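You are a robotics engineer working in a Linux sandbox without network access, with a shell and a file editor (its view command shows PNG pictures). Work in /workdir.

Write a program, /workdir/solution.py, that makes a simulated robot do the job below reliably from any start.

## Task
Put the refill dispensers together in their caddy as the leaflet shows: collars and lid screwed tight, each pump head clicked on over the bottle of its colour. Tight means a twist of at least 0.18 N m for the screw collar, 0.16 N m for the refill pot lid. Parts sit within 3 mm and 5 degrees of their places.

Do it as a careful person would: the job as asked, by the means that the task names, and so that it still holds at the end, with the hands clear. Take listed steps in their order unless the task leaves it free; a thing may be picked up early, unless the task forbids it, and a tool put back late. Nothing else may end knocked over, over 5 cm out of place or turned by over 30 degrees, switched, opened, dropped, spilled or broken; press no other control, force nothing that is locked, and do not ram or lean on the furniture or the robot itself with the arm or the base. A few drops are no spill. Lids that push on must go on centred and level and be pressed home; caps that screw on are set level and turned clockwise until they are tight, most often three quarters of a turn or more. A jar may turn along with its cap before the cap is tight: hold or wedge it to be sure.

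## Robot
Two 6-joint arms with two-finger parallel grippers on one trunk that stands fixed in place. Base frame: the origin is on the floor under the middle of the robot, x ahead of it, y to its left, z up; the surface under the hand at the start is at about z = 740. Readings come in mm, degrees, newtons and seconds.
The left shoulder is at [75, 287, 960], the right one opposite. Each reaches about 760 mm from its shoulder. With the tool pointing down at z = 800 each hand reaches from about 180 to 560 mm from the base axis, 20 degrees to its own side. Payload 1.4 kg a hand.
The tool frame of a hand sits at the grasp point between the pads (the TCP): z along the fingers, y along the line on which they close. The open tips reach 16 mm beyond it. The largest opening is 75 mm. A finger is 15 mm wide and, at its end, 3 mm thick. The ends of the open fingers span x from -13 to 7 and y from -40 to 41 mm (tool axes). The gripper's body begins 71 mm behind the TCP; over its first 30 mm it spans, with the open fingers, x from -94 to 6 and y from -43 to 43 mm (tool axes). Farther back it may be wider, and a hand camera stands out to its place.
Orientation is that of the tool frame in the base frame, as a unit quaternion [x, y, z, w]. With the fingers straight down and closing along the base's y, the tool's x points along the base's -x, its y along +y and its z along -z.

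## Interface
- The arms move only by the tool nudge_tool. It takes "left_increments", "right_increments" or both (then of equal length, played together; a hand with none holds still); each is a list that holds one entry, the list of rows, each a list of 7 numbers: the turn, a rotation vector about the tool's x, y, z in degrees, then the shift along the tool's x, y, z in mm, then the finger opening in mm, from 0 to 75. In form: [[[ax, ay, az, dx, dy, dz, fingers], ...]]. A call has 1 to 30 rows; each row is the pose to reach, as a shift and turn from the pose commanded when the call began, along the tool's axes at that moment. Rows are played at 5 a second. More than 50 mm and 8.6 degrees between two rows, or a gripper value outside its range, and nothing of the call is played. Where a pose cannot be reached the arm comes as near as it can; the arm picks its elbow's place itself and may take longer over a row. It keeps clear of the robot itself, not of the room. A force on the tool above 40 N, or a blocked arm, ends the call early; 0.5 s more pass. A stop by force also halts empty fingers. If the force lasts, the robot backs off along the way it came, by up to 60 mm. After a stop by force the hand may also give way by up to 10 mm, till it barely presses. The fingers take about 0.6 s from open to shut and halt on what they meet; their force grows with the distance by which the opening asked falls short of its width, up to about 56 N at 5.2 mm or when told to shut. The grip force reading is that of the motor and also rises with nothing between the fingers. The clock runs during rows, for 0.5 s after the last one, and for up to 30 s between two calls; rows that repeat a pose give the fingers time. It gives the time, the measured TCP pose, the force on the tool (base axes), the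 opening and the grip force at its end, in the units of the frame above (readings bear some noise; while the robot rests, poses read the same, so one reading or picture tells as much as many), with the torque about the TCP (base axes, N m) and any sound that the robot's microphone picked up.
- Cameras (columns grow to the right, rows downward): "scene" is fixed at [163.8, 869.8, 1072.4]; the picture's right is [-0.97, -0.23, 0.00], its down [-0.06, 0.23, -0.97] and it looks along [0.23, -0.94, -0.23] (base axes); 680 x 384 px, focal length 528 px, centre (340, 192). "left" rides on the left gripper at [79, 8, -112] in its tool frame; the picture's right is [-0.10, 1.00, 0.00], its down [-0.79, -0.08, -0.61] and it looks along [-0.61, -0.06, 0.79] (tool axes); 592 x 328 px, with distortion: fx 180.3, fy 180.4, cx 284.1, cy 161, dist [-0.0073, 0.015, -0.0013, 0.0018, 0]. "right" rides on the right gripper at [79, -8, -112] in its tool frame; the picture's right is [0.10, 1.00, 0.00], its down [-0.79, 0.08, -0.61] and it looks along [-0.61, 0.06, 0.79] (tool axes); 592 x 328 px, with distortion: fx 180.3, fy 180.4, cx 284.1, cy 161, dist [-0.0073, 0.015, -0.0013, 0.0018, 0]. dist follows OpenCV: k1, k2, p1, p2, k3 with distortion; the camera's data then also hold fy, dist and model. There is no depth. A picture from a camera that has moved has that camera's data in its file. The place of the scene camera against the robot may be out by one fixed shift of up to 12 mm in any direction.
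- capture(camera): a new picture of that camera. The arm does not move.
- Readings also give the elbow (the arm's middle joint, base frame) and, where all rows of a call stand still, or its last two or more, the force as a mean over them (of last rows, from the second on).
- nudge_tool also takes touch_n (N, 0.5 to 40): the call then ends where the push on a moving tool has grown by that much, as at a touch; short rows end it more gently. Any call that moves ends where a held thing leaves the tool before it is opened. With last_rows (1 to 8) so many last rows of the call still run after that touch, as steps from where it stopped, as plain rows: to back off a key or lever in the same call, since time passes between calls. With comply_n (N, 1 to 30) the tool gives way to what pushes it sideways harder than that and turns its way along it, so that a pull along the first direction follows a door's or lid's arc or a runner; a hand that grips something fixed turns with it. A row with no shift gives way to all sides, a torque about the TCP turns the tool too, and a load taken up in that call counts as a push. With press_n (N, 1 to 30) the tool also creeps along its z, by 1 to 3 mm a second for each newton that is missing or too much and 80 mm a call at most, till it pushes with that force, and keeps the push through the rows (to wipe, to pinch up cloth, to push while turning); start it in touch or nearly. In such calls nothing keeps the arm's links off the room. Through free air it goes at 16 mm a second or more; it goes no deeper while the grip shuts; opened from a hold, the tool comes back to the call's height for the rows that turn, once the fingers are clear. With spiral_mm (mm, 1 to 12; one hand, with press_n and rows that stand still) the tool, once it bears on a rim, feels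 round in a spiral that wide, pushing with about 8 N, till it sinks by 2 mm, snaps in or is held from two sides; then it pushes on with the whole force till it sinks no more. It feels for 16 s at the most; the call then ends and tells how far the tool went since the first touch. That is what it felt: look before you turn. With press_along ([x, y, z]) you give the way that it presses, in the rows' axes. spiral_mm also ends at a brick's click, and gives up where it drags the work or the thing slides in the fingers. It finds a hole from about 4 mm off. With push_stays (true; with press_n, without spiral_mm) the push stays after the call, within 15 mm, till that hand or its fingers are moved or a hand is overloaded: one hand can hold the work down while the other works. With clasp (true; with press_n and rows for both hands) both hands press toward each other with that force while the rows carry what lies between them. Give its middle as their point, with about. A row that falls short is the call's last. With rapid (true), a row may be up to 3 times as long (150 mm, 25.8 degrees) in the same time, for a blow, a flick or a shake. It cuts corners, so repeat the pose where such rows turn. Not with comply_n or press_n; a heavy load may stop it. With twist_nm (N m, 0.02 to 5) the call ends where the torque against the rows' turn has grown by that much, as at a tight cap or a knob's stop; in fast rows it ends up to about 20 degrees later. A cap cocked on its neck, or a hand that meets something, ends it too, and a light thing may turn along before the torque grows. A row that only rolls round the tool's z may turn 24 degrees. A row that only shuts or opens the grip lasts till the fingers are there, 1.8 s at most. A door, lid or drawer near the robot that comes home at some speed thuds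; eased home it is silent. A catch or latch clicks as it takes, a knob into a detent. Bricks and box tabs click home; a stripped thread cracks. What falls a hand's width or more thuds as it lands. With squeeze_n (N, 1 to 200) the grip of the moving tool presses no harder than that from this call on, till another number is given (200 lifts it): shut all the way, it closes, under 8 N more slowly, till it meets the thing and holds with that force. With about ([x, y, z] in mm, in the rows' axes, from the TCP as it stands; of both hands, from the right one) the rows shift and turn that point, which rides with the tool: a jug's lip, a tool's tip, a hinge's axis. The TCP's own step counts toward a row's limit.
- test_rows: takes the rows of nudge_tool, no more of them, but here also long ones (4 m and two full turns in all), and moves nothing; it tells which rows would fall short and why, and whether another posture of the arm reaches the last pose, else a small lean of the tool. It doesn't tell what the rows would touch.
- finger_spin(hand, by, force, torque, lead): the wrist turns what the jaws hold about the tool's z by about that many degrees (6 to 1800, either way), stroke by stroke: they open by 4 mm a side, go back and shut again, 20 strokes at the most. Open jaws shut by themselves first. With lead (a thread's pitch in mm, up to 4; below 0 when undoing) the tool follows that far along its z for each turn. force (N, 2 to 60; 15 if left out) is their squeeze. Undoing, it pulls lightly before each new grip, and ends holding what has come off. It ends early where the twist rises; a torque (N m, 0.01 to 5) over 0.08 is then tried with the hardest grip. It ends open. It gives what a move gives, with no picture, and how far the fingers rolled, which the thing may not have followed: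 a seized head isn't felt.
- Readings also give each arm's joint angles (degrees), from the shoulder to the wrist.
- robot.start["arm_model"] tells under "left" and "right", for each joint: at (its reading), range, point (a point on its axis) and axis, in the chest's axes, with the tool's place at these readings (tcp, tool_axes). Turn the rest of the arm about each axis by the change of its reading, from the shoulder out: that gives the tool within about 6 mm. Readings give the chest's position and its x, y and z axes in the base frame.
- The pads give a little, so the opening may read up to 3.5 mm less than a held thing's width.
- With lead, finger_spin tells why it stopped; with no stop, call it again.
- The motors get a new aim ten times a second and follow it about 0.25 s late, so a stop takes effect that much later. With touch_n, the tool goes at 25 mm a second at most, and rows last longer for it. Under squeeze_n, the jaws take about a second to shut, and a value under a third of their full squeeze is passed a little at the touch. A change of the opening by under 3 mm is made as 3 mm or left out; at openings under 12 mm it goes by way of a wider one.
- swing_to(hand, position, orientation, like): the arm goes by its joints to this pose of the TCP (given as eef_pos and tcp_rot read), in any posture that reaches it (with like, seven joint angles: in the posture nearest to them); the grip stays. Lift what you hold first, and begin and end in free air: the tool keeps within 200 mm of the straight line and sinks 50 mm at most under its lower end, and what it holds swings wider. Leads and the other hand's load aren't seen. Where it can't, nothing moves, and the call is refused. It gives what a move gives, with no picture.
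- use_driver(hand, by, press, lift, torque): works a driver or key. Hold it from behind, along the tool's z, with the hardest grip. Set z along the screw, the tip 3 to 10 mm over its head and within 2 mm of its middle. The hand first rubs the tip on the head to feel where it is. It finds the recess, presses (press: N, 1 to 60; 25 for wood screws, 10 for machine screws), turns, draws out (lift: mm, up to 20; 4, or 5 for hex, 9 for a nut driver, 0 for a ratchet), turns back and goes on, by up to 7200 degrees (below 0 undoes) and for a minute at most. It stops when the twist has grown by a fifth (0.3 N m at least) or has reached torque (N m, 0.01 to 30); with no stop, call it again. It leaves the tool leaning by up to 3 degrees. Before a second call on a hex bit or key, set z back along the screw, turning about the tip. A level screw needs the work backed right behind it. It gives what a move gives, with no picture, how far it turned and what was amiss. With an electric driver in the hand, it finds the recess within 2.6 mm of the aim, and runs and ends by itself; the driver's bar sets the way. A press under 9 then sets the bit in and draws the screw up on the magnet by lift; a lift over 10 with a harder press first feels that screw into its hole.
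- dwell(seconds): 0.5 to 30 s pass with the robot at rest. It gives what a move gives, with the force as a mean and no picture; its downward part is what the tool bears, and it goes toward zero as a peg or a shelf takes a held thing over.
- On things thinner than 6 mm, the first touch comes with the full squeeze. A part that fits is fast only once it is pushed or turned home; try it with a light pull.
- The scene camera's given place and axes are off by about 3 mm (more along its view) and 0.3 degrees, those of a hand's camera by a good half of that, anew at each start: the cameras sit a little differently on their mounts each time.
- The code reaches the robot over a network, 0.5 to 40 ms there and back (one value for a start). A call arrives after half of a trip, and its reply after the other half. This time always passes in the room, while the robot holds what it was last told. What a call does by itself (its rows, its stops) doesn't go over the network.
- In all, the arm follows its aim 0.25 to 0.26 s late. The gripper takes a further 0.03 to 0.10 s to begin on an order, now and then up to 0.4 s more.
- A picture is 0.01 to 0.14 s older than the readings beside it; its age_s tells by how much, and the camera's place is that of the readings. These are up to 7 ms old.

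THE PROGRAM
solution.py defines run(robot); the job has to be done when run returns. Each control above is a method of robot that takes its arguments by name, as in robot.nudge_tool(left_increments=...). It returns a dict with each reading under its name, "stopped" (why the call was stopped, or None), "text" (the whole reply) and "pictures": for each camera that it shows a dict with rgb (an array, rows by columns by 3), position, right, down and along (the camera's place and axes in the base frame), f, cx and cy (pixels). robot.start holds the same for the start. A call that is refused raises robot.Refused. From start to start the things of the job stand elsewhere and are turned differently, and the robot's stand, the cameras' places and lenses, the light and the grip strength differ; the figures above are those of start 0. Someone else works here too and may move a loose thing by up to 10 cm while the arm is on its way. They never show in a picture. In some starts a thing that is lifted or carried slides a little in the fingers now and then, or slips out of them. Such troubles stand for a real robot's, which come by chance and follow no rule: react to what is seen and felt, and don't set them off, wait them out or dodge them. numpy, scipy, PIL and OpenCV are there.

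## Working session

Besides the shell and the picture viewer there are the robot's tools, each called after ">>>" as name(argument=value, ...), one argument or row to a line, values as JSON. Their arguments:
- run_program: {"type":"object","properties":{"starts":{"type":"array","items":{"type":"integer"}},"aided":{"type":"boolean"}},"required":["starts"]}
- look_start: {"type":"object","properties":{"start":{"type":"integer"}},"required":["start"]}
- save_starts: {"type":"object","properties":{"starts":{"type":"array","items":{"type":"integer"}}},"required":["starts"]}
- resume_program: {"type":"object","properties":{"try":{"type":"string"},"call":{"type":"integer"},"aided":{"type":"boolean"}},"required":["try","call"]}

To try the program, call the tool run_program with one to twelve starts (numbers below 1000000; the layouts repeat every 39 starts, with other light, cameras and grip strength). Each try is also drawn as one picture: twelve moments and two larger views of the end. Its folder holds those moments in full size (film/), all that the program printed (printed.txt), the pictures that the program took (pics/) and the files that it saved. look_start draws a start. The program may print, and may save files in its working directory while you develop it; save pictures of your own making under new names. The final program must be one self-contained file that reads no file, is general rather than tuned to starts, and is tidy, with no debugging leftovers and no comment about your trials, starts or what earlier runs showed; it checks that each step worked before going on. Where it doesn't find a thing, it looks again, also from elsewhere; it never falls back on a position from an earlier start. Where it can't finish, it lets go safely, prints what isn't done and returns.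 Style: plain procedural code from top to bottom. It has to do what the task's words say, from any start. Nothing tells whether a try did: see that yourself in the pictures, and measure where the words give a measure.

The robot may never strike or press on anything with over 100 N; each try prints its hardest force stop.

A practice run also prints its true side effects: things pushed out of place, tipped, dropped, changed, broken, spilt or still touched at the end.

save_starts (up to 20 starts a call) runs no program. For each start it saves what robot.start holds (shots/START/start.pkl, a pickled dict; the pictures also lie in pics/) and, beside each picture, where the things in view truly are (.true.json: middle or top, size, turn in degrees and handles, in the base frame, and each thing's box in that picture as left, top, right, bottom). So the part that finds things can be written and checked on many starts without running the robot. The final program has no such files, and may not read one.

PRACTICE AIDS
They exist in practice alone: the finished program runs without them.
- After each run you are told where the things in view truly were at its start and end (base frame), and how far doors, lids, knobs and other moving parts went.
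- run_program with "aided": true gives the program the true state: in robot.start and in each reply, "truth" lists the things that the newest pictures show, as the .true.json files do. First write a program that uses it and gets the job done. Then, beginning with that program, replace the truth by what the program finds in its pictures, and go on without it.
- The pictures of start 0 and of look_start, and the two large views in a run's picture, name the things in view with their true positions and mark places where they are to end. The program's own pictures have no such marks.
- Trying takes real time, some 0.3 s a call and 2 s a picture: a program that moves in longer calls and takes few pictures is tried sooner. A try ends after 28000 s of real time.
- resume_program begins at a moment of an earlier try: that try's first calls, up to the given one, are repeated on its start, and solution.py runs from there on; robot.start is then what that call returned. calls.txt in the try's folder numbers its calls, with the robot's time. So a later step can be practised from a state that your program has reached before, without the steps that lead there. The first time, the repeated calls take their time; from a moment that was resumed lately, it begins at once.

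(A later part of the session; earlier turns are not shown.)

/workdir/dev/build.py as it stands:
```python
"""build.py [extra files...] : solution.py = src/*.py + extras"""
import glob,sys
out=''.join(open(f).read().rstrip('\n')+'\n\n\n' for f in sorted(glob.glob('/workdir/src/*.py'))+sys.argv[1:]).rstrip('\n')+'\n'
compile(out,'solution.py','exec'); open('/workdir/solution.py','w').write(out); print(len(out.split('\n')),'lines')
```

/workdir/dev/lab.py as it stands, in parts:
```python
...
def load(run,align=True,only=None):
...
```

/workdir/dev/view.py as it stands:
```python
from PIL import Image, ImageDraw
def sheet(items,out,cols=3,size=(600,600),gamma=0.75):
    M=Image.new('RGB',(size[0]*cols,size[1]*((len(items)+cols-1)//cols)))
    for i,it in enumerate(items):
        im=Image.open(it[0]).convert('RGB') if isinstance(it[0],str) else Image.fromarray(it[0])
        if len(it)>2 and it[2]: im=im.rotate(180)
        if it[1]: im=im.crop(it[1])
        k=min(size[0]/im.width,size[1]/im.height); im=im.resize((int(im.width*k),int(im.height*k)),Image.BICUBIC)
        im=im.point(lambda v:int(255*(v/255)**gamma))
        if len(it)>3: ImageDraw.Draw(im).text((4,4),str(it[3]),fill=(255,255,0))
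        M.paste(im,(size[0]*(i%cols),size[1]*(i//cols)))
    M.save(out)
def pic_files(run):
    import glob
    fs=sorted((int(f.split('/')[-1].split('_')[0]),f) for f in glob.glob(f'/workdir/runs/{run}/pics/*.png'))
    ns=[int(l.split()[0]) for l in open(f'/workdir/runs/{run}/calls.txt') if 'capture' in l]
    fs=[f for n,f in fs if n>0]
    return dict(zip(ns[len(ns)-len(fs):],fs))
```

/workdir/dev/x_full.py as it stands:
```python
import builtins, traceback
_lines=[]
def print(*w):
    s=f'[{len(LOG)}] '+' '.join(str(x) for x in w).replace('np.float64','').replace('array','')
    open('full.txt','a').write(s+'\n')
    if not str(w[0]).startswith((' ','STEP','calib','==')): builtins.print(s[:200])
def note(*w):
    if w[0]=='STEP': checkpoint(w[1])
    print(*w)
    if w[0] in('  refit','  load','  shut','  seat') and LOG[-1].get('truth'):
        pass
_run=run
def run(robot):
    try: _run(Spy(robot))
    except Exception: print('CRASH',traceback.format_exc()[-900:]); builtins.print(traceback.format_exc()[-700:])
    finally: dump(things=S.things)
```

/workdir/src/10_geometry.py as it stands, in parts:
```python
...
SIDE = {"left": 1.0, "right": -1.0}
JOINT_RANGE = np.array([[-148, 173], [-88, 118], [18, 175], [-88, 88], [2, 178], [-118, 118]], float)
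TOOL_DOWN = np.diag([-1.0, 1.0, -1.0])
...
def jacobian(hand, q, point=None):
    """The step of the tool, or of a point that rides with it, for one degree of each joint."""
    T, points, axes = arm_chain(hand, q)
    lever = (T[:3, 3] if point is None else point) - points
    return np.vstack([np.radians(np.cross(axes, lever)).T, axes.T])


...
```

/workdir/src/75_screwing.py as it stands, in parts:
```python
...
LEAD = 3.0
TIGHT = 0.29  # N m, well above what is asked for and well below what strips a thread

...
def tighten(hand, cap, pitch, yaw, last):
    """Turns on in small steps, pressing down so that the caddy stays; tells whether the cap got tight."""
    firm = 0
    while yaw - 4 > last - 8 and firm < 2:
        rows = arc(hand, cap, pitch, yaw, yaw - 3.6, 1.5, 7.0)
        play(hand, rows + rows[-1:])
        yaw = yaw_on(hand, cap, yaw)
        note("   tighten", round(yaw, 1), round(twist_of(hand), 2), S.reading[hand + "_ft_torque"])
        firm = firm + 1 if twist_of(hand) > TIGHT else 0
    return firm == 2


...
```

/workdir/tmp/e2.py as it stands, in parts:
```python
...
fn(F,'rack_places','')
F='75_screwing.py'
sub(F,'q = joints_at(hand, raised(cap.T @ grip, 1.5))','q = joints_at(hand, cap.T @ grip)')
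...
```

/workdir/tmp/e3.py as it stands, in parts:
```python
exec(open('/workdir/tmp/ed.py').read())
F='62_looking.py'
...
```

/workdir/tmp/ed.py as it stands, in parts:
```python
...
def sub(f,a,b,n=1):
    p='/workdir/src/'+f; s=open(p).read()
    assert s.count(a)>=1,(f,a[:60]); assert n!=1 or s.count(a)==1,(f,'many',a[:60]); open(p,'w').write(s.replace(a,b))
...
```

```bash
cd /workdir; export OMP_NUM_THREADS=1 OPENBLAS_NUM_THREADS=1; cat > tmp/t4.py <<'E'
exec(open('/workdir/dev/lab.py').read())
np.set_printoptions(precision=1)
for run in sys.argv[1:]:
    D=pickle.load(open(f'/workdir/runs/{run}/log.pkl','rb')); L=D['log']; out=[]; all4=[]
    for a,b in zip(L,L[1:]):
        if b['call']=='capture' and a['call']=='nudge_tool':
            h=b['args']['camera']; q=np.delete(a[h+'_joint angles'],2); J=jacobian(h,q)
            t=np.degrees(J[:3].T@a[h+'_wrist_force'])/1000+J[3:].T@a[h+'_ft_torque']
            all4.append(np.abs(t))
            if abs(t[3])>0.5 or abs(t[4])>.5: out.append((a['n'],h[0],q.round(),t))
    print(run,len(all4),np.percentile(all4,95,0),len(out))
    for o in out[:5]: print('   ',*o)
E
python3 tmp/t4.py 023_start1 023_start9 023_start20 023_start0 023_start3 023_start10 026_start39 026_start42 026_start44 026_start49 026_start54 026_start55 026_start65 026_start69
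```

```text
023_start1 167 [0.5 1.  1.7 1.1 0.2 0.1] 44
    13 l [ 40.   5. 104.  71.  90.   0.] [ 0.  -0.3 -0.9 -0.6 -0.   0. ]
    20 r [-15.  29.  73.  58.  90.  -0.] [-0.3  0.3  0.9  0.7  0.1 -0. ]
    28 r [ 40.   5. 104.  71.  90.  -0.] [ 0.1 -0.1 -0.7 -0.5 -0.1  0. ]
    33 l [38. 39. 65. 66. 91.  0.] [-0.4  0.7  1.1  0.8  0.1 -0. ]
    39 l [ 38.  -8. 133.  15.  92.   1.] [-0.7  0.7  1.8  1.1  0.3 -0.2]
023_start9 191 [0.4 0.9 1.1 0.9 0.2 0.1] 45
    3 l [-25.   7. 101.  63.  90.  -0.] [ 0.2  0.3  1.5  1.1 -0.1  0. ]
    7 l [12. 32. 68. 60. 90.  0.] [-0.   0.2  0.9  0.8  0.  -0. ]
    9 l [15.  9. 99. 57. 90.  0.] [ 0.2 -0.2 -0.8 -0.6 -0.1  0.1]
    24 r [15.  9. 99. 57. 90.  0.] [-0.1  0.  -0.6 -0.5  0.1 -0. ]
    28 r [ 40.   6. 104.  71.  90.  -0.] [-0.  -0.2 -1.  -0.8  0.   0. ]
023_start20 163 [0.5 1.1 2.  1.6 0.2 0.1] 36
    5 l [-15.  28.  74.  58.  90.   0.] [-0.2  0.5  1.1  0.9  0.1 -0. ]
    11 l [42. 11. 97. 57. 90.  0.] [-0.1 -0.2  0.6  0.7  0.  -0. ]
    13 l [ 40.   5. 103.  71.  90.   0.] [-0.1 -0.6 -1.6 -0.8  0.1 -0. ]
    20 r [-15.  29.  72.  58.  90.   0.] [ 0.1  0.8  1.5  1.1 -0.1  0. ]
    39 l [ 40. -29. 146.  24.  91.   2.] [-0.2  0.4  1.4  1.   0.1 -0. ]
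023_start0 126 [1.  1.3 1.3 1.1 0.3 0.1] 57
    3 l [-25.   7. 102.  62.  90.  -0.] [ 0.1  0.1 -0.4 -0.5 -0.   0. ]
    5 l [-15.  28.  73.  58.  90.   0.] [-0.1 -0.4 -1.1 -0.9  0.1 -0.1]
    9 l [15.  9. 99. 57. 90. -0.] [-0.3 -0.  -0.7 -0.6  0.2 -0.1]
    15 l [  0.   1. 108.  71.  90.   0.] [ 0.1 -0.1 -0.7 -0.5 -0.1  0. ]
    20 r [-15.  28.  73.  58.  90.  -0.] [-0.4  0.4  1.2  0.9  0.1 -0. ]
023_start3 143 [0.4 0.8 1.2 0.9 0.2 0.1] 58
    5 l [-15.  28.  73.  58.  90.   0.] [-0.1  0.3  0.7  0.6  0.  -0. ]
    11 l [42. 11. 97. 57. 90. -0.] [-0.   0.9  2.8  1.9 -0.   0.1]
    20 r [-15.  29.  73.  58.  90.   0.] [ 0.1  0.   0.7  0.7 -0.   0. ]
    24 r [15.  9. 99. 57. 90.  0.] [-0.2 -0.3 -1.  -0.7  0.1 -0. ]
    26 r [42. 10. 97. 57. 90. -0.] [-0.1  0.4  0.9  0.5  0.  -0. ]
023_start10 155 [0.7 1.4 2.  1.8 0.3 0.2] 50
    3 l [-25.   7. 102.  62.  90.  -0.] [ 0.1 -0.3 -0.8 -0.5 -0.1  0. ]
    5 l [-15.  29.  73.  58.  90.   0.] [ 0.1  0.5  0.9  0.6 -0.  -0. ]
    9 l [15.  9. 99. 57. 90. -0.] [ 0.  -0.1 -0.8 -0.7 -0.  -0. ]
    11 l [42. 10. 97. 57. 90.  0.] [ 0.1  0.2  0.9  0.7 -0.  -0. ]
    20 r [-15.  29.  72.  58.  90.   0.] [ 0.1  0.5  1.1  0.8 -0.1  0. ]
026_start39 150 [0.6 1.2 1.9 1.5 0.2 0.2] 58
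    5 l [-15.  28.  73.  58.  90.   0.] [-0.1  0.1  0.6  0.6  0.  -0. ]
    7 l [12. 31. 69. 59. 90.  0.] [-0.2  0.6  1.2  0.9  0.1 -0. ]
    20 r [-15.  28.  74.  58.  90.   0.] [ 0.1  0.9  1.2  0.7 -0.1  0. ]
    24 r [15.  9. 99. 57. 90.  0.] [ 0.1 -0.1 -0.7 -0.6 -0.1  0.1]
    46 r [56. 45. 53. 67. 92.  1.] [-0.1  0.5  1.2  1.1  0.1 -0. ]
026_start42 160 [0.5 1.1 1.6 1.3 0.2 0.1] 42
    5 l [-15.  29.  73.  59.  90.   0.] [-0.2  0.5  1.2  0.9  0.1 -0.1]
    7 l [12. 31. 69. 59. 90.  0.] [-0.1  0.5  1.   0.8  0.   0. ]
    15 l [  0.   1. 109.  71.  90.   0.] [ 0.1 -0.  -0.6 -0.5 -0.   0. ]
    20 r [-15.  28.  73.  58.  90.   0.] [ 0.4  0.8  1.3  0.9 -0.1  0. ]
    33 l [36. 32. 77. 64. 88.  1.] [ 0.2  0.3  0.7  0.5 -0.1  0. ]
026_start44 251 [0.5 1.1 2.1 1.4 0.2 0.2] 95
    5 l [-15.  29.  73.  58.  90.  -0.] [-0.3  0.5  1.1  0.9  0.1 -0. ]
    9 l [15.  9. 99. 57. 90. -0.] [-0.2 -0.4 -1.  -0.6  0.1  0. ]
    13 l [ 40.   5. 104.  71.  90.  -0.] [ 0.1 -0.6 -1.7 -0.9 -0.1  0.1]
    18 r [-25.   7. 101.  62.  90.  -0.] [ 0.2 -0.2 -0.9 -0.7 -0.1  0. ]
    20 r [-15.  29.  72.  58.  90.   0.] [-0.3  0.5  0.9  0.6  0.1 -0. ]
026_start49 199 [0.6 1.1 2.  1.6 0.2 0.1] 80
    11 l [42. 10. 97. 57. 90. -0.] [-0.2  0.4  1.1  0.7  0.   0. ]
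    15 l [  0.   1. 108.  71.  90.   0.] [-0.  -0.2 -0.8 -0.5  0.   0. ]
    18 r [-25.   7. 101.  63.  90.  -0.] [ 0.1 -0.1 -0.6 -0.5 -0.  -0. ]
    20 r [-15.  29.  73.  58.  90.   0.] [-0.7  0.6  1.2  0.8  0.2 -0. ]
    26 r [42. 10. 97. 57. 90.  0.] [ 0.   0.4  1.   0.6 -0.   0. ]
026_start54 189 [0.5 1.  1.5 1.  0.2 0.1] 77
    13 l [ 40.   6. 104.  71.  90.   0.] [ 0.1 -0.2 -0.8 -0.6 -0.  -0. ]
    15 l [  0.   1. 108.  71.  90.  -0.] [-0.1  0.6  1.7  1.   0.  -0. ]
    22 r [12. 31. 69. 60. 90.  0.] [-0.2  0.6  1.   0.7  0.  -0. ]
    24 r [15.  9. 99. 57. 90.  0.] [-0.3  0.1 -0.5 -0.5  0.1 -0. ]
    28 r [ 40.   5. 104.  71.  90.  -0.] [-0.1 -0.  -0.8 -0.8  0.1  0. ]
026_start55 205 [0.5 0.8 1.5 1.  0.2 0.1] 51
    5 l [-15.  28.  73.  58.  90.  -0.] [ 0.1  0.7  1.1  0.7 -0.   0. ]
    7 l [12. 31. 70. 59. 90.  0.] [-0.4  0.3  0.7  0.6  0.2 -0. ]
    11 l [42. 10. 98. 57. 90. -0.] [-0.2  0.3  1.   0.7  0.1 -0.1]
    15 l [  0.   1. 108.  71.  90.   0.] [ 0.2  0.1 -0.5 -0.6 -0.2  0.1]
    20 r [-15.  29.  73.  59.  90.  -0.] [-0.   0.6  1.1  0.8  0.  -0. ]
026_start65 152 [0.6 1.5 2.1 1.6 0.2 0.2] 68
    5 l [-15.  28.  73.  58.  90.  -0.] [-0.2  0.2  0.9  0.8  0.  -0. ]
    11 l [42. 10. 97. 57. 90. -0.] [ 0.1  0.3  0.9  0.7 -0.1 -0. ]
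    20 r [-15.  28.  73.  58.  90.  -0.] [ 0.2 -0.   0.5  0.6 -0.1 -0. ]
    22 r [12. 31. 69. 59. 90.  0.] [-0.5  0.5  1.2  0.9  0.2 -0.1]
    24 r [15.  9. 99. 57. 90. -0.] [-0.1 -0.  -0.6 -0.6  0.1 -0.1]
026_start69 187 [0.6 1.3 2.5 1.7 0.2 0.2] 78
    5 l [-15.  28.  73.  58.  90.  -0.] [ 0.1  1.   2.4  2.  -0.  -0.1]
    9 l [15.  9. 99. 57. 90.  0.] [-0.3 -0.3 -0.8 -0.5  0.1 -0.1]
    11 l [42. 10. 97. 58. 90.  0.] [-0.4 -0.5 -1.6 -1.1  0.2 -0.1]
    13 l [ 40.   5. 104.  71.  90.  -0.] [ 0.1 -0.3 -0.8 -0.5 -0.   0. ]
    28 r [ 40.   5. 104.  71.  90.   0.] [-0.  -0.1 -0.9 -0.8 -0.   0. ]
```

```bash
cd /workdir; cat > solution.py <<'E'
import pickle, numpy as np, cv2
np.set_printoptions(precision=1,suppress=True,linewidth=200)
def run(robot):
    L=pickle.load(open('/workdir/runs/026_start44/log.pkl','rb'))['log']
    def show(t,r): print(t,round(r['time'],2),np.array(r['right_eef_pos']),np.delete(r['right_joint angles'],2),np.array(r['right_wrist_force']),np.array(r['right_ft_torque']))
    def pics():
        ref=None; out=[]
        for k in range(5):
            r=robot.capture(camera='right'); p=r['pictures']['right']; g=p['rgb'][0:110,200:380].mean(2).astype(np.float32)
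            ref=g if ref is None else ref
            out.append((p.get('age_s'),np.round(cv2.phaseCorrelate(ref,g)[0],1).tolist()))
            if k%2: robot.dwell(seconds=0.53)
        print('   ',out)
    show('start',robot.start); pics()
    for n in (551,553,554):
        show(n,robot.nudge_tool(**L[n-1]['args'])); pics()
    show('hold',robot.nudge_tool(right_increments=[[[0,0,0,0,0,0,75]]*5]))
    show('roll',robot.nudge_tool(right_increments=[[[0,0,8,0,0,0,75],[0,0,16,0,0,0,75],[0,0,24,0,0,0,75],[0,0,24,0,0,0,75]]])); pics()
E
```

```text
(no output)
```

>>> resume_program(
  try="026_start44",
  call=550,
)

```text
start 44: the program ran to its end; ended at 1089 s after 40 calls; force stops 0; side effects: none; picture: runs/028_start44/film.png
truly, at the start (base frame, mm): bottle caddy middle [443.0, 62.0, 755.0], turned -95.0 degrees; cleanser dispenser middle [460.0, 285.0, 795.0], turned -90.0 degrees; pump insert middle [480.0, -135.0, 812.0], turned -90.0 degrees; toner dispenser middle [460.0, 415.0, 795.0], turned -90.0 degrees; pump insert middle [480.0, -205.0, 812.0], turned -90.0 degrees; lotion dispenser middle [571.0, 306.0, 787.0], turned 39.0 degrees; pump insert middle [480.0, -275.0, 812.0], turned -90.0 degrees; refill pot middle [389.0, 383.0, 776.0], turned 100.0 degrees; screw collar middle [410.0, -135.0, 756.0], turned -90.0 degrees; pump head middle [375.0, -203.0, 757.0], turned 147.0 degrees; screw collar middle [435.0, -201.0, 756.0], turned -96.0 degrees; pump head middle [347.0, -275.0, 757.0], turned -90.0 degrees; screw collar middle [423.0, -284.0, 756.0], turned 42.0 degrees; pump head middle [303.0, -174.0, 749.0], turned 61.0 degrees; refill pot lid middle [541.0, 226.0, 748.0], turned -99.0 degrees; pump board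 middle [415.0, -205.0, 789.0], turned -90.0 degrees
truly, at the end (base frame, mm): bottle caddy middle [322.0, 62.0, 755.0], turned 81.0 degrees; cleanser dispenser middle [307.0, -30.0, 795.0], turned -101.0 degrees; pump insert middle [326.0, 92.0, 816.0], turned -116.0 degrees; toner dispenser middle [317.0, 32.0, 795.0], turned 171.0 degrees; pump insert middle [317.0, 31.0, 816.0], turned -102.0 degrees; lotion dispenser middle [327.0, 93.0, 795.0], turned -101.0 degrees; pump insert middle [307.0, -29.0, 816.0], turned -88.0 degrees; refill pot middle [337.0, 154.0, 776.0], turned -9.0 degrees; screw collar middle [307.0, -30.0, 838.0], turned 131.0 degrees; pump head middle [374.0, -203.0, 757.0], turned 147.0 degrees; screw collar middle [327.0, 93.0, 838.0], turned -61.0 degrees; screw collar middle [317.0, 32.0, 838.0], turned -69.0 degrees; pump head middle [303.0, -174.0, 749.0], turned 61.0 degrees; refill pot lid middle [541.0, 226.0, 748.0], turned -99.0 degrees; bottle board middle [415.0, 350.0, 745.0], turned -90.0 degrees; pump board middle [415.0, -205.0, 789.0], turned -90.0 degrees
start 1070.2 [318.3 109.4 854. ] [56.3 63.6 35.7 76.2 88.8 11.7] [-2.2 -4.2  0. ] [-0.  0.  0.]
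    [(0.03, [0.0, 0.0]), (0.05, [-0.0, -0.0]), (0.046, [0.1, -0.1]), (0.042, [0.1, -0.0]), (0.028, [0.2, -0.0])]
551 1073.9 [339.9 140.1 884.1] [56.2 66.4 23.1 76.8 88.8 11.7] [ -6.8 -10.6  -3.6] [ 0.9 -0.6  0. ]
    [(0.034, [0.0, 0.0]), (0.031, [-0.0, -0.1]), (0.027, [-1.1, -26.4]), (0.047, [-1.0, -26.5]), (0.043, [-1.0, -26.6])]
553 1077.7 [338.6 134.1 865.6] [55.9 67.9 24.4 76.6 88.9 12. ] [7.1 9.8 0.7] [-0.1  0.  -0. ]
    [(0.049, [0.0, 0.0]), (0.035, [-0.0, 0.3]), (0.042, [0.7, 14.0]), (0.052, [0.8, 13.9]), (0.048, [0.7, 13.9])]
554 1081.8 [313.3  90.4 898. ] [56.2 43.5 62.5 61.  89.1  5.6] [ 9.8 13.1  1.2] [-0.1  0.1 -0. ]
    [(0.03, [0.0, 0.0]), (0.05, [0.1, -0.0]), (0.036, [-10.1, 1.3]), (0.046, [-15.4, -5.8]), (0.052, [-12.2, 0.3])]
hold 1085.4 [315.9  94.2 903.8] [56.1 42.6 62.8 59.8 89.1  5.6] [ 7.2 11.1  1.5] [-0.   0.1 -0. ]
roll 1086.7 [317.2  93.9 913.5] [54.1 39.5 66.4 57.8 88.9 26.7] [ 0.7  1.2 -3. ] [ 0.1 -0.1  0. ]
    [(0.044, [0.0, 0.0]), (0.041, [-0.0, -0.0]), (0.027, [-0.0, -0.0]), (0.037, [-0.0, -0.0]), (0.043, [0.0, -0.0])]
```

```bash
cd /workdir; export OMP_NUM_THREADS=1 OPENBLAS_NUM_THREADS=1; cat > tmp/t4.py <<'E'
import pickle,sys,numpy as np
np.set_printoptions(precision=1,suppress=True,linewidth=200)
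rows=[]
for run in sys.argv[1:]:
    D=pickle.load(open(f'/workdir/runs/{run}/log.pkl','rb')); L=D['log']
    for a,b in zip(L,L[1:]):
        if a['call']=='nudge_tool':
            h=[k for k in a['args'] if 'incr' in k][0].split('_')[0]; q=np.delete(a[h+'_joint angles'],2); F=np.array(a[h+'_wrist_force'])
            rows.append((q[2],q[3],np.hypot(*F[:2]),b['call']=='capture'))
            if b['call']=='capture' and np.hypot(*F[:2])>10.5: print(run,a['n'],h[0],q.round(),F,np.array(a[h+'_ft_torque']))
R=np.array(rows)
for lo,hi in ((18,30),(30,36),(36,42),(42,50),(50,70),(70,180)):
    m=(R[:,0]>=lo)&(R[:,0]<hi); print(lo,hi,m.sum(),np.percentile(R[m,2],[50,90,100]) if m.any() else '')
for lo,hi in ((70,74),(74,78),(78,82),(82,90)):
    m=(R[:,1]>=lo)&(R[:,1]<hi); print('J4',lo,hi,m.sum(),np.percentile(R[m,2],[50,90,100]) if m.any() else '')
E
python3 tmp/t4.py 023_start1 023_start9 023_start20 023_start0 023_start3 023_start10 026_start39 026_start42 026_start44 026_start49 026_start54 026_start55 026_start65 026_start69 | tail -45
```

```text
023_start1 283 r [15. 41. 65. 56. 90.  2.] [-11.8  -1.9  -3.6] [ 0.  -0.1 -0. ]
023_start9 521 r [-5. 70. 45. 52. 92.  1.] [-16.6   1.3   1.1] [-0.  -0.1 -0.1]
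023_start20 519 r [ 6. 61. 58. 57. 91. 13.] [11.   0.7 -1.9] [ 0.  -0.  -0.1]
023_start0 63 r [56. 40. 69. 54. 92.  1.] [ -7.7 -11.5  -3.2] [0.1 0.  0.1]
023_start0 257 r [ 49.  53.  64.  38. 107.  36.] [-10.2 -11.5  -0.2] [ 0.1 -0.   0. ]
023_start3 411 l [24. 48. 55. 54. 88.  2.] [-13.8   5.9  -3.4] [ 0.  -0.1  0.1]
023_start10 468 r [ -3.  69.  47.  47. 117.  64.] [-17.3  -1.3   1.9] [ 0.1 -0.1  0. ]
026_start39 72 r [55. 61. 58. 52. 95. 22.] [ 9.8 13.4 -6. ] [-0.   0.1  0.1]
026_start39 339 l [  63.   66.   49.   64.   88. -103.] [  5.4 -10.   -0.4] [0.1 0.1 0. ]
026_start42 41 l [ 57.  30.  83.  65. 122.  50.] [-3.4 11.  -2.6] [-0.1  0.  -0.1]
026_start42 46 r [47. 48. 50. 71. 91. -4.] [-8.7 -9.4 -3.6] [ 0. -0.  0.]
026_start42 540 r [ 2. 54. 57. 55. 92. -4.] [12.9  0.4 -0.1] [0.  0.2 0. ]
026_start42 553 r [ 2. 54. 58. 55. 92. -4.] [-10.5   0.5   0. ] [ 0.  -0.1 -0.1]
026_start44 551 r [56. 67. 24. 77. 89. 12.] [-6.5 -9.1 -4.8] [ 0.8 -0.6  0. ]
026_start44 580 r [21. 50. 54. 59. 89.  5.] [-10.9  -4.6  -2.5] [ 0.  -0.1  0. ]
026_start44 743 r [ 56.  32.  79.  65.  81. -85.] [6.4 8.8 0.6] [-0.1  0.1  0. ]
026_start44 963 r [48. 37. 72. 67. 89. 62.] [ 7.2 10.1  1.2] [-0.1  0.  -0.1]
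026_start44 969 r [48. 37. 72. 67. 88. 62.] [ 7.4 10.8  2.3] [-0.2  0.  -0.1]
026_start49 146 l [20. 58. 46. 70. 89. 17.] [-11.4   3.4  -0.4] [-0. -0.  0.]
026_start49 596 r [-13.  71.  33.  62.  61. -71.] [13.6 -3.7 -0.3] [ 0.   0.1 -0. ]
026_start55 54 r [ 25.  43.  60.  70.  55. -48.] [-11.7  -3.6  -3.3] [-0.1 -0.1 -0.1]
026_start55 323 r [ 61.  37.  59.  69. 105.  40.] [-4.7 -9.5 -5. ] [ 0.1 -0.   0. ]
026_start65 145 l [54. 53. 53. 74. 91. 53.] [-6.5  9.9 -2.5] [-0.1 -0.  -0.1]
026_start65 219 r [20. 46. 58. 58. 93.  6.] [-13.8  -5.   -3.9] [ 0.1 -0.1  0.1]
026_start69 172 l [ 59.  57.  46.  65.  82. -27.] [ 6.5 -9.6  0. ] [0.  0.  0.1]
026_start69 281 r [-9. 42. 72. 48. 92.  7.] [10.8 -0.8  0.6] [ 0.   0.1 -0.1]
026_start69 355 r [ 8. 41. 74. 47. 88. -5.] [-11.6  -1.5  -2.4] [-0.1 -0.1  0. ]
026_start69 642 r [ 10.  75.  37.  58. 135.  82.] [13.1  4.3 -3.1] [ 0.1  0.1 -0. ]
026_start69 714 r [  8.  77.  31.  63. 127.  82.] [-11.9  -2.1  -0.3] [ 0.  -0.1 -0. ]
18 30 29 [ 7.2 11.9 15.3]
30 36 52 [ 6.1 14.1 17.7]
36 42 49 [ 3.6 12.6 17.6]
42 50 189 [ 2.8 11.1 18. ]
50 70 982 [ 2.5  6.7 16.6]
70 180 5765 [ 1.4  3.7 13.1]
J4 70 74 214 [ 2.1  9.1 18. ]
J4 74 78 90 [ 2.2  7.9 15.2]
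J4 78 82 136 [ 1.8  3.5 13.8]
J4 82 90 32 [ 2.   4.  12.3]
```

```bash
cd /workdir; for x in 023_start1:284 023_start9:522 023_start20:520 023_start0:64 023_start0:258 023_start3:412 023_start10:469 026_start39:73 026_start39:340 026_start42:541 026_start44:581 026_start44:744 026_start44:964 026_start44:970 026_start49:147 026_start49:597 026_start55:324 026_start65:146 026_start65:220 026_start69:173 026_start69:643 026_start69:715; do r=${x%:*}; n=${x#*:}; echo "$r $(grep "^\[$n\]" runs/$r/full.txt | head -2 | cut -c1-85 | tr '\n' ' ')"; done
```

```text
023_start1 [284]   refit insert 64 0.76 0.005 [-0.03 -0.28  0.01  0.   -0.    0.  ] [284]   refit insert 64 0.78 0.002 [0.18 0.03 0.   0.01 0.   0.  ] 
023_start9 [522]   refit collar 45 0.96 0.016 [-0.76 -1.54 -0.01  0.    0.   -0.  ] [522]   shut 29.2 [-2.03 -0.37 -1.52  0.    0.01 -0.21] 
023_start20 [520]   load collar 46 0.97 0.021 [-0.02  0.06  0.   -0.01 -0.14  0.  ] 29.1 
023_start0 [64]   refit caddy 160 0.99 -0.002 [ 0.78 -0.58 -0.18 -0.   -0.01 -0.08] [64]  plan caddy None [347.07  89.45 755.2 ] 0 121 12 9 [((3.6), 'right', (270, (7.5) 
023_start0 [258]   find insert white [(0.31, 0.28, [539.0, 168.0], 84)] 
023_start3 [412]   find insert white [] [412] an insert into the pink bottle: it is not to be seen 
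023_start10 [469]   refit collar 51 0.9 0.014 [-3.15  1.21 -0.15  0.01  0.   -0.  ] [469]   shut 30.0 [ 2.52 -0.08  0.86 -0.2  -0.04 -0.11] 
026_start39 [73]   load caddy 135 0.93 0.0 [-0.01 -0.04  0.    0.01  0.03  0.02] 20.6 
026_start39 [340]   refit collar 71 0.59 0.03 [ 0.52  0.4   0.02  0.   -0.    0.  ] [340]   refit collar 146 0.73 0.013 [-0.49 -0.3  -0.02  0.    0.   -0.  ] 
026_start42 [541]   find collar gold [(0.88, 0.83, [564.0, -304.0], 0), (0.47, 0.83, [564.0, -304 [541]  plan collar gold [ 563.72 -303.66  748.5 ] 0 19 50 241 [((1.2), 'right', (30,  
026_start44 
026_start44 [744]   load head 36 0.92 -0.017 [-0.07 -0.06  0.01  0.01  0.01  0.  ] 16.5 [744]   refit caddy 39 0.93 0.0 [-0.51  0.34  0.02 -0.   -0.   -0.01] 
026_start44 [964]   load head 42 0.98 -0.033 [-0.02  0.02 -0.02  0.01 -0.   -0.08] 16.8 [964]   refit caddy 40 0.93 0.0 [ 0.49 -0.15  0.03  0.01  0.01 -0.07] 
026_start44 [970]   load head 42 1.0 -0.033 [-0.02  0.02 -0.02  0.01 -0.01 -0.04] 16.8 [970]   refit caddy 40 0.89 0.0 [-0.38  0.05  0.04  0.    0.    0.04] 
026_start49 [147]   refit bottle 131 0.91 0.003 [-0.04  0.27  0.01 -0.06  0.03  1.81] [147]   refit bottle 131 0.92 0.003 [-0.05 -0.05  0.01 -0.05  0.03 -0.07] 
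026_start49 [597]   refit collar 75 0.5 -0.079 [ 0.31 -3.53 -0.09  0.   -0.01 -0.  ] [597]   refit collar 75 0.51 0.005 [ 0.61 -1.82 -0.03 -0.   -0.   -0.  ] 
026_start55 
026_start65 [146]   refit caddy 104 0.98 0.0 [-0.59  0.96  0.04  0.02  0.02  0.11] [146]   refit bottle 111 0.89 0.006 [-0.2   0.21  0.    0.01  0.01  0.01] 
026_start65 [220]   refit insert 59 0.72 -0.027 [ 2.36  0.18 -0.03 -0.06 -0.03  0.  ] [220]   refit insert 59 0.73 -0.026 [ 0.03 -0.06 -0.03 -0.05 -0.03  0.  ] 
026_start69 [173]   refit caddy 36 0.95 0.001 [ 0.01  0.06  0.07 -0.01 -0.   -0.03] [173]   refit bottle 111 0.93 0.01 [-0.21  0.38  0.    0.01  0.   -0.06] 
026_start69 [643]   refit head 73 0.92 0.01 [ 0.15 -3.4   0.08 -0.01 -0.01 -0.04] [643]   refit head 146 0.75 -0.019 [-0.75  4.09  0.69  0.    0.   -0.85] 
026_start69 [715]   refit head 73 0.47 -0.019 [-2.92 -1.58 -0.01  0.   -0.    0.21] [715]   refit head 146 0.62 -0.001 [ 2.99  1.42 -0.08  0.   -0.   -0.48] 
```

```bash
cd /workdir; cat tmp/ed.py | head -20; python3 - <<'E'
exec(open('/workdir/tmp/ed.py').read())
sub('10_geometry','[18, 175]','[29, 175]')
sub('75_screwing','1.5, 7.0)','1.5, 10.0)')
sub('75_screwing','TIGHT = 0.29','TIGHT = 0.28')
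E
cat tmp/p.py; python3 dev/build.py dev/dbg.py dev/x_full.py
```

```text
import re
def sub(f,a,b,n=1):
    p='/workdir/src/'+f; s=open(p).read()
    assert s.count(a)>=1,(f,a[:60]); assert n!=1 or s.count(a)==1,(f,'many',a[:60]); open(p,'w').write(s.replace(a,b))
def fn(f,name,new):
    p='/workdir/src/'+f; s=open(p).read()
    m=re.search(r'^(@functools.*\n)?def '+name+r'\(.*?(?=\n\n\n|\Z)',s,re.S|re.M) if False else re.search(r'^def '+name+r'\(.*?(?=\n\n\n|\n*\Z)',s,re.S|re.M)
    assert m,(f,name); s=s[:m.start()]+new.strip('\n')+s[m.end():]; open(p,'w').write(re.sub(r'\n{4,}','\n\n\n',s))
exec(open('/workdir/dev/lab.py').read()); exec(open('/workdir/dev/world.py').read())
def note(*w): pass
for n in sys.argv[1:]:
    D,V=load3(f'022_start{n}'); learn_wood(V); S.things=[]; S.working=None; S.holding=dict(left=None,right=None); S.caddy=new_thing('caddy',D['caddy']); find_furniture(V)
    w=share_maps(V,('wood',),744)[0]; print(n,'front',(w[:45:2,np.abs(YS)<300]>.7).mean(1).round(1))
    for T in rack_places(): print(against(new_thing('insert',T,'white'),D['truth']))
    for k,c in [('bottle',c) for c in('green','blue','pink')]+[('pot','gold'),('lid','gold')]+[('collar','gold')]*3+[('head',c) for c in('green','blue','pink')]: find(new_thing(k,None,c),V)
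    def show(th,goals,seated):
        t0=time.time(); takes,puts=stances(th,[(0,th.T)],False),stances(th,goals,True,seated); p=link(th.kind,takes,puts); t1=time.time()
        r=plan_relay(th,takes,puts) if p.cost>14 and takes else SimpleNamespace(total=np.inf); t2=time.time()
        v=viewpoint(centre(th),190+np.linalg.norm(extent(th.kind)[1]),[th])
        print(' ',th.kind,th.colour,centre(th).round(),len(takes),len(puts),*[f'{q.cost:.1f} {q.hand[0]} {q.take[0]},{q.take[1]} {q.put[0]},{q.put[1]} {q.goal[:2,3].round()} t{tilt_of(q.goal):.0f}' for q in (p,r) if hasattr(q,'hand')],f'tot {r.total:.1f} view {v[0]:.1f} {v[1]} time {t1-t0:.1f} {t2-t1:.1f} {time.time()-t2:.1f}')
    G=caddy_places(); show(S.caddy,G,False); S.caddy.T=G[0][1]; print(G[0][0],G[0][1][:2,3],bearing(G[0][1][:,0]))
    for k,c,p in [('pot',None,3)]+[(k,COLOURS[p] if k in('bottle','head') else None,p) for k in('bottle','insert','collar','head') for p in range(3)]+[('lid',None,3)]:
        th=next_of(k,c); show(th,[(0,seat_at(p,REST[k]))],True); th.seat=(p,HOME[k]); follow_caddy()
        if k in('lid','collar'): print('    ',best_strokes(th))
2153 linesTraceback (most recent call last):
  File "<stdin>", line 2, in <module>
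  File "<string>", line 3, in sub
FileNotFoundError: [Errno 2] No such file or directory: '/workdir/src/10_geometry'
```

```bash
cd /workdir; python3 - <<'E'
exec(open('/workdir/tmp/ed.py').read())
sub('10_geometry.py','[18, 175]','[29, 175]')
sub('75_screwing.py','1.5, 7.0)','1.5, 10.0)')
sub('75_screwing.py','TIGHT = 0.29','TIGHT = 0.28')
E
python3 dev/build.py dev/dbg.py dev/x_full.py; cat tmp/tab.py | head -20; cat dev/world.py | head -30
```

```text
2153 lines
import json,glob,pickle
import numpy as np
def truth(s):
    T={}
    for c in ['scene','left','right']:
        for t in json.load(open(f'shots/{s}/pics/000_{c}.true.json'))['things']:
            T[(t['name'],tuple(t['centre']))]=t
    return list(T.values())
if __name__=='__main__':
  names=set()
  for s in range(39):
    T=truth(s)
    d=pickle.load(open(f'shots/{s}/start.pkl','rb'))
    out=f"{s:2d} "
    for n,ab in [('bottle caddy','cad'),('pump board','brd'),('cleanser dispenser','G'),('toner dispenser','B'),('lotion dispenser','P'),('refill pot','Y'),('refill pot lid','L')]:
        for t in T:
            if t['name']==n: out+=f"{ab}({t['centre'][0]:.0f},{t['centre'][1]:.0f},{t['foot_top_z'][0]:.0f},{t['yaw']:.0f}{'/%d'%t['tilt'] if t['tilt'] else ''}) "
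    print(out)
    out="     "
    for n,ab in [('screw collar','c'),('pump head','h')]:
KINDS={'bottle caddy':('caddy',None),'cleanser dispenser':('bottle','green'),'toner dispenser':('bottle','blue'),'lotion dispenser':('bottle','pink'),'refill pot':('pot','gold'),'refill pot lid':('lid','gold'),'screw collar':('collar','gold'),'pump head':('head',None),'pump insert':('insert','white'),'pump board':('board',None),'bottle board':('tray',None)}
def against(th,truth):
    ts=[t for n,L in truth.items() for t in L if n in KINDS and KINDS[n][0]==th.kind and KINDS[n][1] in (None,th.colour)]
    if not ts or th.T is None: return None
    c=apply(th.T,extent(th.kind)[0]); t=min(ts,key=lambda t:np.linalg.norm((c-t['centre'])[:2]))
    per={'bottle':90,'pot':90,'head':360,'caddy':360,'board':360,'tray':360}.get(th.kind,1e-3)
    return np.r_[c-t['centre'],wrap(bearing(th.T[:,0])-t['yaw'],per),tilt_of(th.T)-t['tilt']]
def of(kind,colour=None): return [t for t in S.things if t.kind==kind and colour in(None,t.colour)]
def alignment(D):
    """true frame -> my frame, from the things as they were just before being gripped"""
    caps=[l for l in D['log'] if l['call']=='capture']; P=[];Q=[]
    for c,d in zip(caps,caps[1:]):
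        for t,u in zip(c['things'],d['things']):
            if t[4] is None and u[4] is not None and t[3] is not None or (t[1]=='caddy' and t[4] is None and c['n']%5==0 and c['n']>100):
                ce=apply(t[3],extent(t[1])[0]); tr=[x['centre'] for x in c['truth'] if KINDS.get(x['name'],(0,))[0]==t[1] and np.linalg.norm(x['centre']-ce)<28]
                if tr: P.append(tr[0]); Q.append(ce)
    P=np.array(P);Q=np.array(Q); w=np.ones(len(P))
    for _ in range(6):
        p=(P*w[:,None]).sum(0)/w.sum(); q=(Q*w[:,None]).sum(0)/w.sum(); a=P-p;b=Q-q
        yaw=np.degrees(np.arctan2((w*(a[:,0]*b[:,1]-a[:,1]*b[:,0])).sum(),(w*(a[:,:2]*b[:,:2]).sum(1)).sum()))
        A=pose((q-rot_z(yaw)@p)*[1,1,0],rot_z(yaw)); r=np.linalg.norm((apply(A,P)-Q)[:,:2],axis=1); w=1/(1+(r/1.5)**2)
    return A,np.median(r)
```

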